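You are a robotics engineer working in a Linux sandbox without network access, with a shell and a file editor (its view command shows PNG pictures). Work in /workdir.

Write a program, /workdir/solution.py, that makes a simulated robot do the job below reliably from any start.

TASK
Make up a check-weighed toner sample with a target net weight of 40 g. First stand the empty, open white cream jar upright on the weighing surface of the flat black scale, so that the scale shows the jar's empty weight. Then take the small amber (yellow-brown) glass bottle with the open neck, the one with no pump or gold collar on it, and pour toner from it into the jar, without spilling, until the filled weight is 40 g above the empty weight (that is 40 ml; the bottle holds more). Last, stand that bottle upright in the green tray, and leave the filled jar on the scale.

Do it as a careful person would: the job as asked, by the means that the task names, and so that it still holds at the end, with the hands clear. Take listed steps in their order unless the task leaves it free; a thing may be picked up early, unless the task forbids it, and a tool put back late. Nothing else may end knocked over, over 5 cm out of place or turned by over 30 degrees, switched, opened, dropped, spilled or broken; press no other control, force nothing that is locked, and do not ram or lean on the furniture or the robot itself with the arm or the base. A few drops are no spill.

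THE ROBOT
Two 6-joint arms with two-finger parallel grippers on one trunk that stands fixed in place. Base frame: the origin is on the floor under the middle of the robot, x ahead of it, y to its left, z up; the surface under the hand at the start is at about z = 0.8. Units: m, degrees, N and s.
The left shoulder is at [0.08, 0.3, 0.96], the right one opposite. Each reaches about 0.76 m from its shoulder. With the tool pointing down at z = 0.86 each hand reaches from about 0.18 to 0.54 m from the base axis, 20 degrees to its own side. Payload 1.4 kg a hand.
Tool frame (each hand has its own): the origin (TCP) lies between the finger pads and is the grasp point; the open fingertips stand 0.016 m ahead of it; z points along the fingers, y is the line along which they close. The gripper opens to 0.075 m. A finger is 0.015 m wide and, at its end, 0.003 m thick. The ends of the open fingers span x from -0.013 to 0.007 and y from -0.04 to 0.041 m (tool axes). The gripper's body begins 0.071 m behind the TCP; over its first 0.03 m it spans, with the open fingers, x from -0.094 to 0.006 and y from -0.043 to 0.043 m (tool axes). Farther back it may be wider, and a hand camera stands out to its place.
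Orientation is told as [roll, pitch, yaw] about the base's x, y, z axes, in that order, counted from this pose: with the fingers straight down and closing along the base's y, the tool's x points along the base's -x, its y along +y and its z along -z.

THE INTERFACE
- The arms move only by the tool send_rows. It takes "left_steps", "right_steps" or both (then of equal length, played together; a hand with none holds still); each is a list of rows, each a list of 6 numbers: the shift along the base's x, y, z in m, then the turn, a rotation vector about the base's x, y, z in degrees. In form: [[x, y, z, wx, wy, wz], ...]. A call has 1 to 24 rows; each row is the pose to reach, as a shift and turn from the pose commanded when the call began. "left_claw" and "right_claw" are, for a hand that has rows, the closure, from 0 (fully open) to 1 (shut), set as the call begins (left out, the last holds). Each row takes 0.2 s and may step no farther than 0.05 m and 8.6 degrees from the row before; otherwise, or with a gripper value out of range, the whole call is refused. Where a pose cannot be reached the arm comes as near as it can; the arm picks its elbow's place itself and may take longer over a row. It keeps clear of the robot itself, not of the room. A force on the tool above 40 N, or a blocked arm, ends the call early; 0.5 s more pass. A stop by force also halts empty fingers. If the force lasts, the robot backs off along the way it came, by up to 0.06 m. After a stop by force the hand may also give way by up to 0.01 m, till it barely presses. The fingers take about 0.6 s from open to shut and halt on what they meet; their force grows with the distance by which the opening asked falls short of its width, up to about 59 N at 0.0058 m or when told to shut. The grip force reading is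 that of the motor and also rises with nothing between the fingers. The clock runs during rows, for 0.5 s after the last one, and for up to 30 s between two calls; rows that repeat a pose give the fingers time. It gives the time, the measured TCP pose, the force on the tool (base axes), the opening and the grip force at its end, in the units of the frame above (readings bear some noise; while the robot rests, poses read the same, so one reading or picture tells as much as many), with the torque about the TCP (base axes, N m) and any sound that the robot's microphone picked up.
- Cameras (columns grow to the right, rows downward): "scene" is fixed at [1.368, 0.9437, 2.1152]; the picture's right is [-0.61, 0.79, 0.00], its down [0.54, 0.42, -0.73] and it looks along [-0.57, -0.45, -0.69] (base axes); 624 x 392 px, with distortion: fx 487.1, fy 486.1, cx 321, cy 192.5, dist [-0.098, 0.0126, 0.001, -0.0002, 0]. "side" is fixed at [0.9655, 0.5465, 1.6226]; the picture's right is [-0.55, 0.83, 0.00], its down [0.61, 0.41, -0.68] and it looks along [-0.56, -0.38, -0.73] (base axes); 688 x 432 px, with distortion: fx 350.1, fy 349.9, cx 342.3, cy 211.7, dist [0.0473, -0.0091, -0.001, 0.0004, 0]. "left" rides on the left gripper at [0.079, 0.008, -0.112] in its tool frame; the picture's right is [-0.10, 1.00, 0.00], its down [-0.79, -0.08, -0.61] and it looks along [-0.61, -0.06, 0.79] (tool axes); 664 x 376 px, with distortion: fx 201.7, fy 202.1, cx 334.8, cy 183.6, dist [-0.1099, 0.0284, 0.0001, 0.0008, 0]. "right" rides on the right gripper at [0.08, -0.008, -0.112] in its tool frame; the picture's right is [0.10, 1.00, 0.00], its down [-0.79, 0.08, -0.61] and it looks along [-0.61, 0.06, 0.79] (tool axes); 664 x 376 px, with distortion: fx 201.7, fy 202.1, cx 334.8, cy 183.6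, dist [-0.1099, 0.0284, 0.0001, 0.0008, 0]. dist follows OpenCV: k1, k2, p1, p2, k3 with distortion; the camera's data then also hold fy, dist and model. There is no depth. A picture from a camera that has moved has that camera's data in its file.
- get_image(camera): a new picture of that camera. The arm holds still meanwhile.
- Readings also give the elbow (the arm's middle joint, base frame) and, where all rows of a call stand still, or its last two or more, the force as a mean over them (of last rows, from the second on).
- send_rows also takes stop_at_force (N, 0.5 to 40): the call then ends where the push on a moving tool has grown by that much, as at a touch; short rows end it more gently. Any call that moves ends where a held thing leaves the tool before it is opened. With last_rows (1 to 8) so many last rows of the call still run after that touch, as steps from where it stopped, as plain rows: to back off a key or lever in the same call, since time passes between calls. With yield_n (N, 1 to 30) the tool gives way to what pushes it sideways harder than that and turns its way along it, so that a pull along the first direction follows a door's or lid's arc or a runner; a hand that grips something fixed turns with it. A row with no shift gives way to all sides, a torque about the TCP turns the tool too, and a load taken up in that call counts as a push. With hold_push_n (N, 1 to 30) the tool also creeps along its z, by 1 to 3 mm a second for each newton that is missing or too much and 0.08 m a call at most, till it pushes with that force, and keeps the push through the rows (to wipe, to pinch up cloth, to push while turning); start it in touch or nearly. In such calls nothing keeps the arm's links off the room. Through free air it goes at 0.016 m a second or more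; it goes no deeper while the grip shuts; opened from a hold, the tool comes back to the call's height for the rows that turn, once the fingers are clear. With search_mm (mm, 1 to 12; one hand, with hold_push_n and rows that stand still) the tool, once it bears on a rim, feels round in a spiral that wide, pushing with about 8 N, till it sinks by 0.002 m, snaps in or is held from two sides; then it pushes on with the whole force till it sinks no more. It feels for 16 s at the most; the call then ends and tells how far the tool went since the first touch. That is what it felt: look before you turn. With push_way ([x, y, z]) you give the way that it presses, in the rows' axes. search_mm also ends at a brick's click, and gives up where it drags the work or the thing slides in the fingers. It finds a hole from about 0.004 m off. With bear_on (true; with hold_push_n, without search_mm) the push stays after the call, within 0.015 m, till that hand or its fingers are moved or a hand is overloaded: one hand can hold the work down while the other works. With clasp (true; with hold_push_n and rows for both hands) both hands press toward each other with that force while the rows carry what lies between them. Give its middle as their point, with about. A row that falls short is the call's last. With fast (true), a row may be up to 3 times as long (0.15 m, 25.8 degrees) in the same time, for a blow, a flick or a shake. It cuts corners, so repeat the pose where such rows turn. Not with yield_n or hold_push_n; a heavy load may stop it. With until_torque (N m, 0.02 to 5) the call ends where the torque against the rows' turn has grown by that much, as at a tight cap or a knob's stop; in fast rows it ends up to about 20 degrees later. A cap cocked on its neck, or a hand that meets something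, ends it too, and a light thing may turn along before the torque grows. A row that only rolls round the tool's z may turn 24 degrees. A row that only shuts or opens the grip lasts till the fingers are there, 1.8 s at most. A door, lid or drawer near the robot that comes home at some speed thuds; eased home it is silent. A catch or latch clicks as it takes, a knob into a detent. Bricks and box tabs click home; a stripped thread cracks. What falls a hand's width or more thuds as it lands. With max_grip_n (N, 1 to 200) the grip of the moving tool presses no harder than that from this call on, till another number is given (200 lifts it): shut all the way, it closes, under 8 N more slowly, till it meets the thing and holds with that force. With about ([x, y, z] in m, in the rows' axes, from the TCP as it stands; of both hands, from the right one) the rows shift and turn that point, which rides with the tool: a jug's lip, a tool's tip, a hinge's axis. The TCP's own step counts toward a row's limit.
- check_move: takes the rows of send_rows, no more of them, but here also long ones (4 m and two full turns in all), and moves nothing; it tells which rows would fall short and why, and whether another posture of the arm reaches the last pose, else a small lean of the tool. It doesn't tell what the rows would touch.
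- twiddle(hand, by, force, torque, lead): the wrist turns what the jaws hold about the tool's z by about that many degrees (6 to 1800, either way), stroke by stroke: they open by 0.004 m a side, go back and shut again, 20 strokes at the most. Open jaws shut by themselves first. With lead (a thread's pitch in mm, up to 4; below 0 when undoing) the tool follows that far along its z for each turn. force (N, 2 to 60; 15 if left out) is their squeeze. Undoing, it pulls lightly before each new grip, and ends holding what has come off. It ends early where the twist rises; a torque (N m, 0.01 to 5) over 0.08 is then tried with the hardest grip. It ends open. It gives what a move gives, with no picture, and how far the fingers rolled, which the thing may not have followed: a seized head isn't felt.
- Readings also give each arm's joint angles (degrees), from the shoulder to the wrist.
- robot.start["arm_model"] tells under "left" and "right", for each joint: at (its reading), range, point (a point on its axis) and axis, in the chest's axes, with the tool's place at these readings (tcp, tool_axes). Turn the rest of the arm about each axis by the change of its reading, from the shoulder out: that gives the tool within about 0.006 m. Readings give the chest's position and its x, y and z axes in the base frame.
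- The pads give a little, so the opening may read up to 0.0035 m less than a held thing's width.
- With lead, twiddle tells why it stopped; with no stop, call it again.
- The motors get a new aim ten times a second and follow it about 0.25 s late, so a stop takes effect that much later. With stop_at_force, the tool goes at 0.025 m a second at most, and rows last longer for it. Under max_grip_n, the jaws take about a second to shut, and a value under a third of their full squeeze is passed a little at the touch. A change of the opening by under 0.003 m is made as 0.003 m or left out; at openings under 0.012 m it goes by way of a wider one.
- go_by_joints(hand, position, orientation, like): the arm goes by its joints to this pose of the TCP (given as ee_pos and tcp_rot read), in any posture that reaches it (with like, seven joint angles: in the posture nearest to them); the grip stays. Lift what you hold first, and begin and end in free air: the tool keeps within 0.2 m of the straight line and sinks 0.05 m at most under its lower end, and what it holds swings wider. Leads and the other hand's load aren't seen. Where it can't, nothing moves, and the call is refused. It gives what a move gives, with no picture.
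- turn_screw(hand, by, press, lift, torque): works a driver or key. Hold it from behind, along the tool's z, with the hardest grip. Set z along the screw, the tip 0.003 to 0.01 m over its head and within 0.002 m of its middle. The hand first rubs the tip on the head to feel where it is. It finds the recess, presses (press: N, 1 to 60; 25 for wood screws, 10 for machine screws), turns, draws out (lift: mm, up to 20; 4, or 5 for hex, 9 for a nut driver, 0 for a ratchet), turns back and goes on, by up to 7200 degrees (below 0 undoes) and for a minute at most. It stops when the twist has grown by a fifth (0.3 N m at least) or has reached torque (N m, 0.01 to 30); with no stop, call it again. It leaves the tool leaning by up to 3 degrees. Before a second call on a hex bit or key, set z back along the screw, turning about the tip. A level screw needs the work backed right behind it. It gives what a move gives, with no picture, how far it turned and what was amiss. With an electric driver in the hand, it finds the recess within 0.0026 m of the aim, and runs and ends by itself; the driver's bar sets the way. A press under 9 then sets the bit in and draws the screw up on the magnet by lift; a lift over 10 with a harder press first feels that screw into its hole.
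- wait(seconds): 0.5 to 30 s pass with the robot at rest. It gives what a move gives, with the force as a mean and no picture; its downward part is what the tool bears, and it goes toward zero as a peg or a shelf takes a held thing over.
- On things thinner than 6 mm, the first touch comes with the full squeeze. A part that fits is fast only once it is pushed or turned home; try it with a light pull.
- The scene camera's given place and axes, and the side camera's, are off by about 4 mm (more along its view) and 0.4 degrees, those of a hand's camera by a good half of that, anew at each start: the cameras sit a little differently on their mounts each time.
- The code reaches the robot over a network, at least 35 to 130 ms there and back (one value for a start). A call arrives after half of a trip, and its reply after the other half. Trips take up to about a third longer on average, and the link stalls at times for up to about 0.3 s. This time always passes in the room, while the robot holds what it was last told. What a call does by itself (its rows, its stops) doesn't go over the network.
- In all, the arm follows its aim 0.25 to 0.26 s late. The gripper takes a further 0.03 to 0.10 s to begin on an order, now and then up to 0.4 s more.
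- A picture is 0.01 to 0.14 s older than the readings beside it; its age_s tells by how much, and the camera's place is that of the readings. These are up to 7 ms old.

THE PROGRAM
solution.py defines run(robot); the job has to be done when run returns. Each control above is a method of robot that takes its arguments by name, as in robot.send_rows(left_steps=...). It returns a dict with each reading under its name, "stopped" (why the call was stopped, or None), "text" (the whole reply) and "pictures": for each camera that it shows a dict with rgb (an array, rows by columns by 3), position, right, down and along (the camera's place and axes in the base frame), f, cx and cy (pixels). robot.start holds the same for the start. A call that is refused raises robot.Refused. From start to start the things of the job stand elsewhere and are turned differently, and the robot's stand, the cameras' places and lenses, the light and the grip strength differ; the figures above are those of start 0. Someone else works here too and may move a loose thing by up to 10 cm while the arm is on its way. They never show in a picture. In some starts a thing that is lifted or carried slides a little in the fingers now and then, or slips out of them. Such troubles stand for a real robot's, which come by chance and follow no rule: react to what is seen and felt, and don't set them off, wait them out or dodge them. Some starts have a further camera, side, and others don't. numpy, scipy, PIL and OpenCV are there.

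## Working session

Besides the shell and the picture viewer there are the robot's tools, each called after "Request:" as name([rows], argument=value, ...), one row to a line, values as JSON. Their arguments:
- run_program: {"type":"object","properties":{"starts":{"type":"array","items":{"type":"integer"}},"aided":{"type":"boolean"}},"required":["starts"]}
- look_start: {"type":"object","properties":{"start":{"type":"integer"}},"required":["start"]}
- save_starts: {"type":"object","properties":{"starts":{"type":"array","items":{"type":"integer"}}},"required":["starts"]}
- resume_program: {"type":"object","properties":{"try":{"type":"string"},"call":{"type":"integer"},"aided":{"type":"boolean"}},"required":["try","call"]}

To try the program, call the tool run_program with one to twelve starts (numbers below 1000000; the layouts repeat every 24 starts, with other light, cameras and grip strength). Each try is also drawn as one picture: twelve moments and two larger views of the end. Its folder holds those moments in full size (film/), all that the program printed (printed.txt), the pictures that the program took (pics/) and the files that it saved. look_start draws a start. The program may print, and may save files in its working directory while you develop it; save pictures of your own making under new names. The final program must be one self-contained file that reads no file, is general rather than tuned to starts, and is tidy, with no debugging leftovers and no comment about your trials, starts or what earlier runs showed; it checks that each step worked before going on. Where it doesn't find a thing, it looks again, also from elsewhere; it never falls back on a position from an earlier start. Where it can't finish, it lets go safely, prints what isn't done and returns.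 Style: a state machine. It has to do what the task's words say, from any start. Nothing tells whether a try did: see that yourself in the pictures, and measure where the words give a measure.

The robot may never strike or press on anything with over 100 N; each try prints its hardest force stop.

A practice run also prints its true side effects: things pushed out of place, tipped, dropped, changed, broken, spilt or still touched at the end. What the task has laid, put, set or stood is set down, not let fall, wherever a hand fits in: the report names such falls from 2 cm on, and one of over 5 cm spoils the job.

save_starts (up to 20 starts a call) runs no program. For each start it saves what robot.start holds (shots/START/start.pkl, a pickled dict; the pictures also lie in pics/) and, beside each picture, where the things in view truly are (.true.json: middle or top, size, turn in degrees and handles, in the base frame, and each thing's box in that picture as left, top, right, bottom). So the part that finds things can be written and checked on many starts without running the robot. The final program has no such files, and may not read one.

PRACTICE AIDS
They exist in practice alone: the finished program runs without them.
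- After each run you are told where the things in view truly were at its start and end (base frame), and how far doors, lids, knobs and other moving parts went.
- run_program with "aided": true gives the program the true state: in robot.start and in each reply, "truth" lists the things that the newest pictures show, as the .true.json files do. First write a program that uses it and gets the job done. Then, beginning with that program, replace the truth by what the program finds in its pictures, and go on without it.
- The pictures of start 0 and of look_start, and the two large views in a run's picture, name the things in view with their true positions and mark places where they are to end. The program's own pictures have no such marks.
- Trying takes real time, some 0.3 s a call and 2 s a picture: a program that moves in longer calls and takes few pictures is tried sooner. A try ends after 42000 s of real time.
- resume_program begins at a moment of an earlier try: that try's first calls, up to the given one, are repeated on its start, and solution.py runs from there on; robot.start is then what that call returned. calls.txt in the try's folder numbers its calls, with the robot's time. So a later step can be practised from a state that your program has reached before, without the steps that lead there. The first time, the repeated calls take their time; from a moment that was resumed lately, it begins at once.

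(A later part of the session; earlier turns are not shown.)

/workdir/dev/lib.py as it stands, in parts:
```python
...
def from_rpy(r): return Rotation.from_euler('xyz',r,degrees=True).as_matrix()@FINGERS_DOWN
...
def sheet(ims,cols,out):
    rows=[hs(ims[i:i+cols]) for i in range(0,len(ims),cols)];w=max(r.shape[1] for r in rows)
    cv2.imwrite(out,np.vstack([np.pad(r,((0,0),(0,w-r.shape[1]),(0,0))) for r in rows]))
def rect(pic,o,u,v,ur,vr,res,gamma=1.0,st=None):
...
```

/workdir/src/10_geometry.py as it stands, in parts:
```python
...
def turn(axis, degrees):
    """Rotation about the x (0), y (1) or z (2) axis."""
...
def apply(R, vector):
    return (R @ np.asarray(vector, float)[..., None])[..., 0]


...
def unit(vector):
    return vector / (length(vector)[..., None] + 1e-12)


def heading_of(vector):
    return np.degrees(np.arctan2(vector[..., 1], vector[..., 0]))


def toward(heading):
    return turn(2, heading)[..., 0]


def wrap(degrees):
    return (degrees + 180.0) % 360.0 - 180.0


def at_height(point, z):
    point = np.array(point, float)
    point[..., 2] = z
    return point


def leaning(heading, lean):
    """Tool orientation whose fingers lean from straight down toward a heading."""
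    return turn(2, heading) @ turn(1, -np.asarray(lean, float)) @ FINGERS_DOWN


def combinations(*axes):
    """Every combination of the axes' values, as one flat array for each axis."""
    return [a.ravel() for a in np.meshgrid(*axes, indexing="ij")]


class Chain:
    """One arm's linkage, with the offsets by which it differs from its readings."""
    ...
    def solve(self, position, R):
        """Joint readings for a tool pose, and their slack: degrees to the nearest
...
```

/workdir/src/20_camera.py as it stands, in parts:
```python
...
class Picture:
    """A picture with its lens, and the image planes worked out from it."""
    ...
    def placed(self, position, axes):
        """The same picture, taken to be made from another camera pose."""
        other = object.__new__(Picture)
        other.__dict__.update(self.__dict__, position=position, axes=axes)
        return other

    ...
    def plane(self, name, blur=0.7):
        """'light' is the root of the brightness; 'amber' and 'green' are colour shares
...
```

View /workdir/view/a.png

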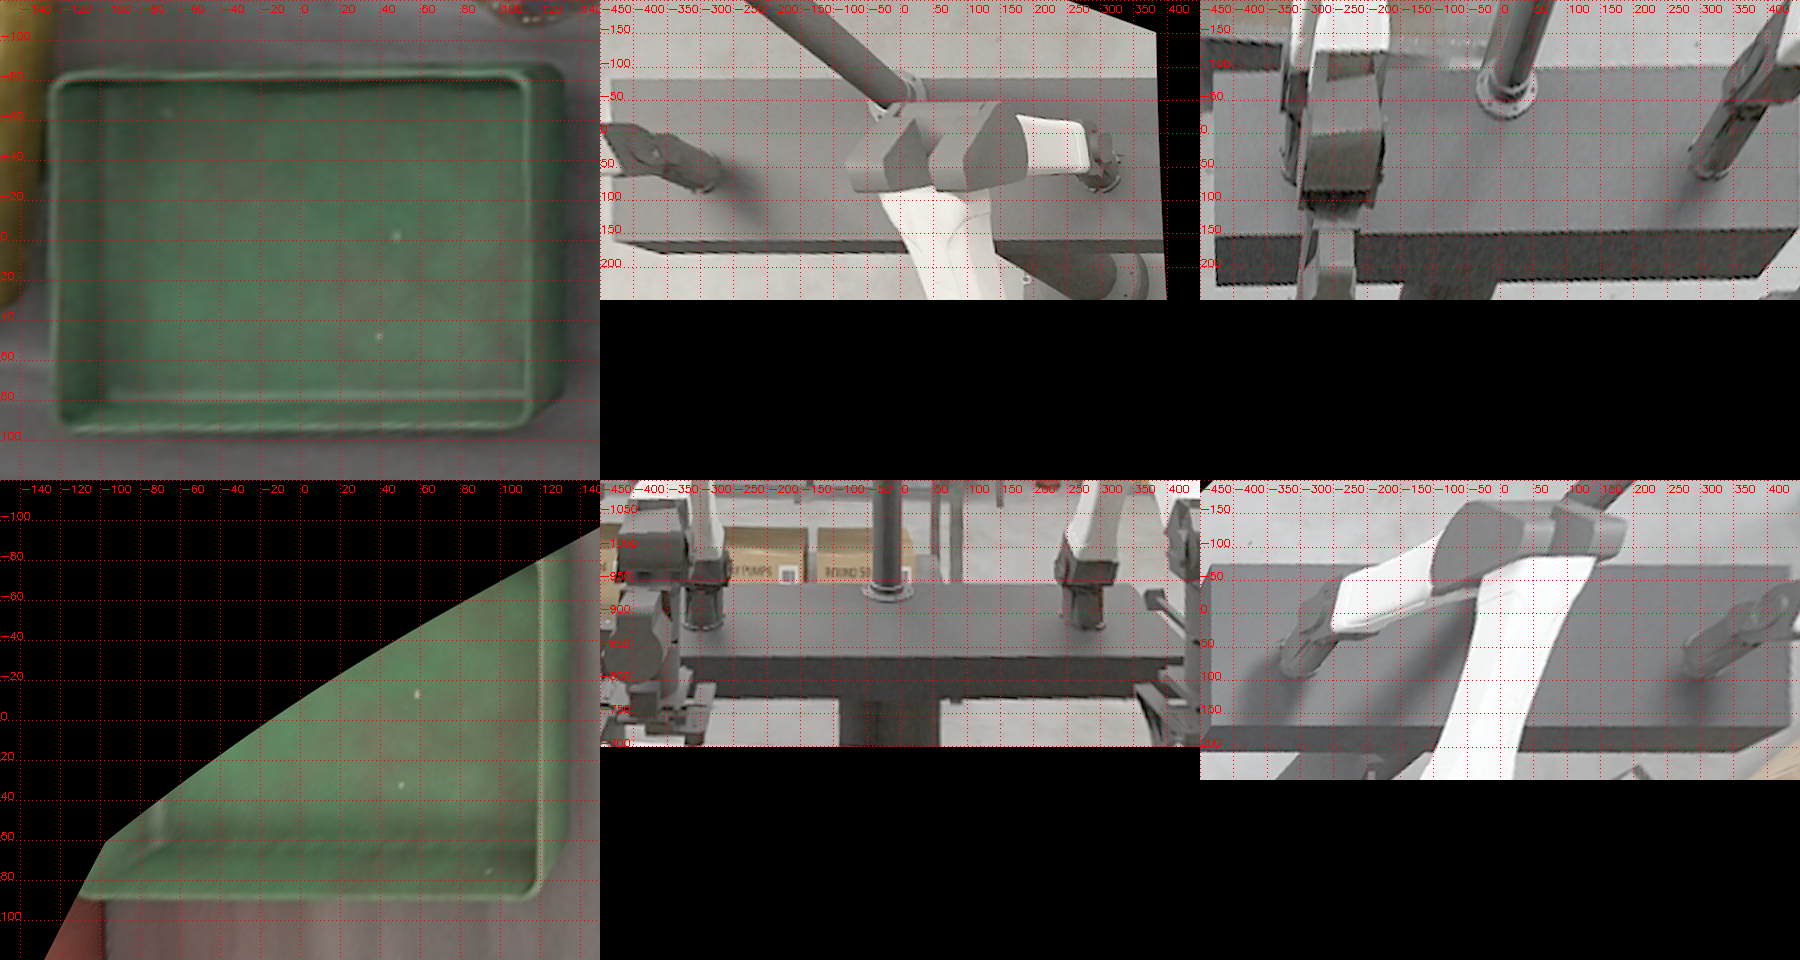

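```bash
cd /workdir; cat > dev/layouts.py <<'E'
import json,glob,numpy as np
def layout(s):
    out={'others':[]};seen=set()
    for f in glob.glob(f'/workdir/shots/{s%24}/pics/*.true.json')+glob.glob(f'/workdir/shots/{s%24+24}/pics/*.true.json'):
        for t in json.load(open(f))['things']:
            n=t['name']
            if n=='cream jar' and (('jar' not in out) or t['centre'][1]>out['jar'][1]): out['jar']=np.array(t['centre'])*[1,1,0]+[0,0,.8]
            if n=='perfume bottle' and t['foot_top_z'][0]<0.802: out['bottle']=np.array(t['centre'])*[1,1,0]+[0,0,.8]
            if n=='check scale pan':
                out['pan']=np.array(t['top']);out['yaw']=y=t['yaw'];out['scale']=out['pan']-0.018*np.array([-np.sin(np.radians(y)),np.cos(np.radians(y)),0])
            if n=='green pass tray': out['tray']=np.array(t['top']);out['trayyaw']=t['yaw']
    return out
E
cat > dev/feas.py <<'E'
from lib import *
from layouts import layout
for s in range(24):
    L=layout(s);line=f'{s:2d}'
    for h in HANDS:
        ch=Chain(h);res=[]
        # jar moved 25 mm toward the arm
        d=unit(at_height(ch.base-L['pan'],0));J=L['pan']+d*0.025
        for phi in(45,50,55):
            best={}
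            for psis in([0],[-30,-15,0,15,30]):
                al,rate,psi=combinations(np.arange(0,360,5.),[-.6,-.3,0,.3,.6],psis)
                th=np.arange(62,106,7.)[:,None]
                A=al+rate*(th-85)
                Rb=turn(2,A)@turn(1,th)@turn(2,-psi)
                lip=J+[0,0,.056+.02]-toward(A)*.006
                tcp=lip-apply(turn(2,A)@turn(1,th),[.008,0,.043])
                q,sl=ch.solve(tcp,Rb@leaning(0,phi));sl=sl.min(0);i=sl.argmax()
                best[len(psis)]=(sl[i],wrap(al[i]-heading_of(J-ch.base)),rate[i],psi[i])
            # tray
            u,v,y=combinations(np.linspace(-.075,.075,7),np.linspace(-.045,.045,5),np.arange(-60,61,10.))
            P=L['tray']+apply(turn(2,L['trayyaw']),np.c_[u,v,0*u]);hd=heading_of(P-ch.base)+y
            t=np.minimum(ch.solve(P+[0,0,.045],leaning(hd,phi))[1],ch.solve(P+[0,0,.095],leaning(hd,phi))[1]).max()
            g=ch.solve(L['bottle']+[0,0,.045],leaning(heading_of(L['bottle']-ch.base)+np.arange(-90,91,10.),phi))[1].max()
            res.append(f"{phi}: p{best[1][0]:3.0f}/{best[5][0]:3.0f} t{t:3.0f} g{g:3.0f}")
        line+=f" | {h[0]} "+' '.join(res)+f" az{best[5][1]:.0f},{best[5][2]},{best[5][3]}"
    print(line)
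E
python3 dev/feas.py
```

```text
 0 | l 45: p 29/ 29 t  9 g 44 50: p 31/ 33 t 19 g 40 55: p 30/ 37 t 28 g 34 az88,0.0,15 | r 45: p -2/ 26 t-31 g-42 50: p -7/ 27 t-22 g-33 55: p-12/ 27 t-12 g-24 az100,-0.3,30
 1 | l 45: p 20/ 28 t -8 g 71 50: p 18/ 32 t  2 g 67 55: p 15/ 35 t 11 g 61 az92,0.0,15 | r 45: p 22/ 28 t  1 g  2 50: p 19/ 33 t 11 g 11 55: p 17/ 35 t 20 g 20 az-91,0.0,-30
 2 | l 45: p 21/ 28 t  7 g 56 50: p 19/ 33 t 17 g 52 55: p 18/ 35 t 27 g 48 az92,0.0,15 | r 45: p 10/ 27 t-21 g-36 50: p  7/ 31 t-11 g-27 55: p  4/ 34 t -2 g-18 az-83,-0.3,-30
 3 | l 45: p 23/ 28 t  6 g 50 50: p 22/ 33 t 16 g 45 55: p 20/ 35 t 26 g 40 az90,0.3,15 | r 45: p -7/ 21 t-35 g-61 50: p-11/ 22 t-26 g-52 55: p-18/ 21 t-16 g-43 az103,-0.3,30
 4 | l 45: p 24/ 28 t 22 g 49 50: p 23/ 33 t 32 g 45 55: p 22/ 37 t 41 g 40 az91,0.0,15 | r 45: p 21/ 28 t  4 g 35 50: p 19/ 33 t 14 g 44 55: p 16/ 35 t 23 g 53 az-86,-0.3,-30
 5 | l 45: p -1/ 27 t-27 g 66 50: p -5/ 29 t-17 g 61 55: p -9/ 28 t -8 g 58 az-95,0.3,-30 | r 45: p 26/ 28 t  7 g 13 50: p 25/ 33 t 16 g 22 55: p 24/ 37 t 26 g 31 az89,0.3,15
 6 | l 45: p-27/ -1 t 16 g 49 50: p-34/ -5 t 26 g 45 55: p-43/ -7 t 36 g 40 az-113,0.0,-30 | r 45: p-13/ 13 t-44 g -2 50: p-18/ 14 t-34 g  7 55: p-25/ 13 t-25 g 16 az105,-0.3,30
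 7 | l 45: p 21/ 28 t 22 g 70 50: p 19/ 33 t 32 g 64 55: p 17/ 35 t 42 g 59 az-80,-0.6,-30 | r 45: p 29/ 29 t 35 g 34 50: p 29/ 32 t 45 g 44 55: p 27/ 37 t 55 g 53 az90,0.3,15
 8 | l 45: p 24/ 28 t 34 g 39 50: p 23/ 32 t 44 g 37 55: p 22/ 37 t 54 g 34 az-90,0.0,-15 | r 45: p 29/ 29 t 33 g 20 50: p 28/ 33 t 43 g 30 55: p 28/ 37 t 53 g 39 az-84,-0.6,-15
 9 | l 45: p 27/ 28 t 11 g 45 50: p 26/ 33 t 21 g 40 55: p 25/ 37 t 30 g 36 az-89,-0.3,-15 | r 45: p 20/ 28 t  9 g-34 50: p 19/ 32 t 18 g-24 55: p 17/ 35 t 28 g-16 az92,0.0,15
10 | l 45: p 20/ 28 t  9 g 63 50: p 17/ 33 t 19 g 60 55: p 16/ 35 t 28 g 55 az-91,0.0,-30 | r 45: p 29/ 29 t 35 g 12 50: p 31/ 33 t 45 g 21 55: p 30/ 37 t 55 g 30 az82,0.3,15
11 | l 45: p 22/ 28 t 16 g 53 50: p 23/ 33 t 26 g 49 55: p 21/ 36 t 36 g 45 az-89,-0.3,-15 | r 45: p 25/ 28 t 17 g-30 50: p 24/ 33 t 27 g-21 55: p 23/ 37 t 37 g-12 az-88,-0.3,-15
12 | l 45: p-11/ 16 t-20 g 45 50: p-17/ 16 t-10 g 40 55: p-23/ 15 t -1 g 35 az106,-0.3,30 | r 45: p 26/ 28 t -1 g 29 50: p 25/ 33 t  9 g 38 55: p 24/ 37 t 18 g 47 az89,0.3,15
13 | l 45: p 26/ 28 t 33 g 36 50: p 25/ 33 t 43 g 35 55: p 24/ 37 t 53 g 34 az-89,-0.3,-15 | r 45: p 21/ 28 t -9 g 20 50: p 19/ 33 t  1 g 30 55: p 18/ 35 t 10 g 38 az-92,0.0,-15
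14 | l 45: p 21/ 28 t 16 g 73 50: p 20/ 33 t 26 g 69 55: p 17/ 36 t 35 g 64 az92,0.0,15 | r 45: p -5/ 24 t-27 g-67 50: p -8/ 25 t-17 g-58 55: p-14/ 25 t -8 g-49 az-100,0.3,-30
15 | l 45: p 19/ 28 t  9 g 46 50: p 17/ 33 t 19 g 43 55: p 15/ 35 t 28 g 39 az-80,-0.6,-30 | r 45: p 18/ 28 t -7 g 38 50: p 16/ 33 t  3 g 47 55: p 14/ 35 t 12 g 56 az79,0.6,30
16 | l 45: p -9/ 19 t 21 g 36 50: p-13/ 19 t 31 g 35 55: p-20/ 19 t 41 g 34 az-105,0.3,-30 | r 45: p-23/  4 t-81 g 24 50: p-30/  1 t-72 g 33 55: p-38/ -1 t-63 g 42 az113,0.0,30
17 | l 45: p 29/ 29 t 47 g 34 50: p 30/ 33 t 57 g 33 55: p 29/ 37 t 67 g 32 az-83,-0.6,-15 | r 45: p 27/ 28 t 25 g 70 50: p 26/ 33 t 35 g 65 55: p 25/ 37 t 45 g 60 az89,0.3,15
18 | l 45: p 27/ 28 t 23 g 45 50: p 26/ 32 t 33 g 41 55: p 26/ 37 t 43 g 38 az-90,-0.3,-15 | r 45: p 21/ 28 t -0 g 43 50: p 19/ 33 t 10 g 52 55: p 17/ 35 t 19 g 61 az92,0.0,15
19 | l 45: p-15/ 12 t  5 g 54 50: p-21/ 11 t 14 g 50 55: p-29/  9 t 24 g 46 az107,-0.3,30 | r 45: p-21/  6 t-98 g 64 50: p-28/  3 t-89 g 73 55: p-35/  2 t-80 g 68 az105,-0.3,30
20 | l 45: p 29/ 29 t 45 g 35 50: p 30/ 33 t 56 g 33 55: p 29/ 37 t 65 g 33 az84,0.6,15 | r 45: p 21/ 28 t -1 g  1 50: p 19/ 32 t  9 g 10 55: p 16/ 35 t 18 g 19 az-92,0.0,-15
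21 | l 45: p-33/ -9 t-64 g 50 50: p-41/-13 t-54 g 60 55: p-50/-14 t-45 g 69 az120,0.3,30 | r 45: p 27/ 28 t  2 g -3 50: p 27/ 33 t 12 g  7 55: p 26/ 37 t 22 g 16 az88,0.3,15
22 | l 45: p 16/ 28 t -4 g 38 50: p 15/ 31 t  5 g 37 55: p 11/ 35 t 15 g 34 az-79,-0.6,-30 | r 45: p 19/ 28 t 12 g  7 50: p 16/ 33 t 21 g 17 55: p 15/ 35 t 31 g 25 az85,0.3,30
23 | l 45: p 28/ 28 t  7 g 62 50: p 28/ 33 t 17 g 57 55: p 27/ 37 t 26 g 52 az-88,-0.3,-15 | r 45: p -7/ 21 t-59 g-75 50: p-11/ 22 t-50 g-66 55: p-17/ 21 t-41 g-58 az-103,0.3,-30
```

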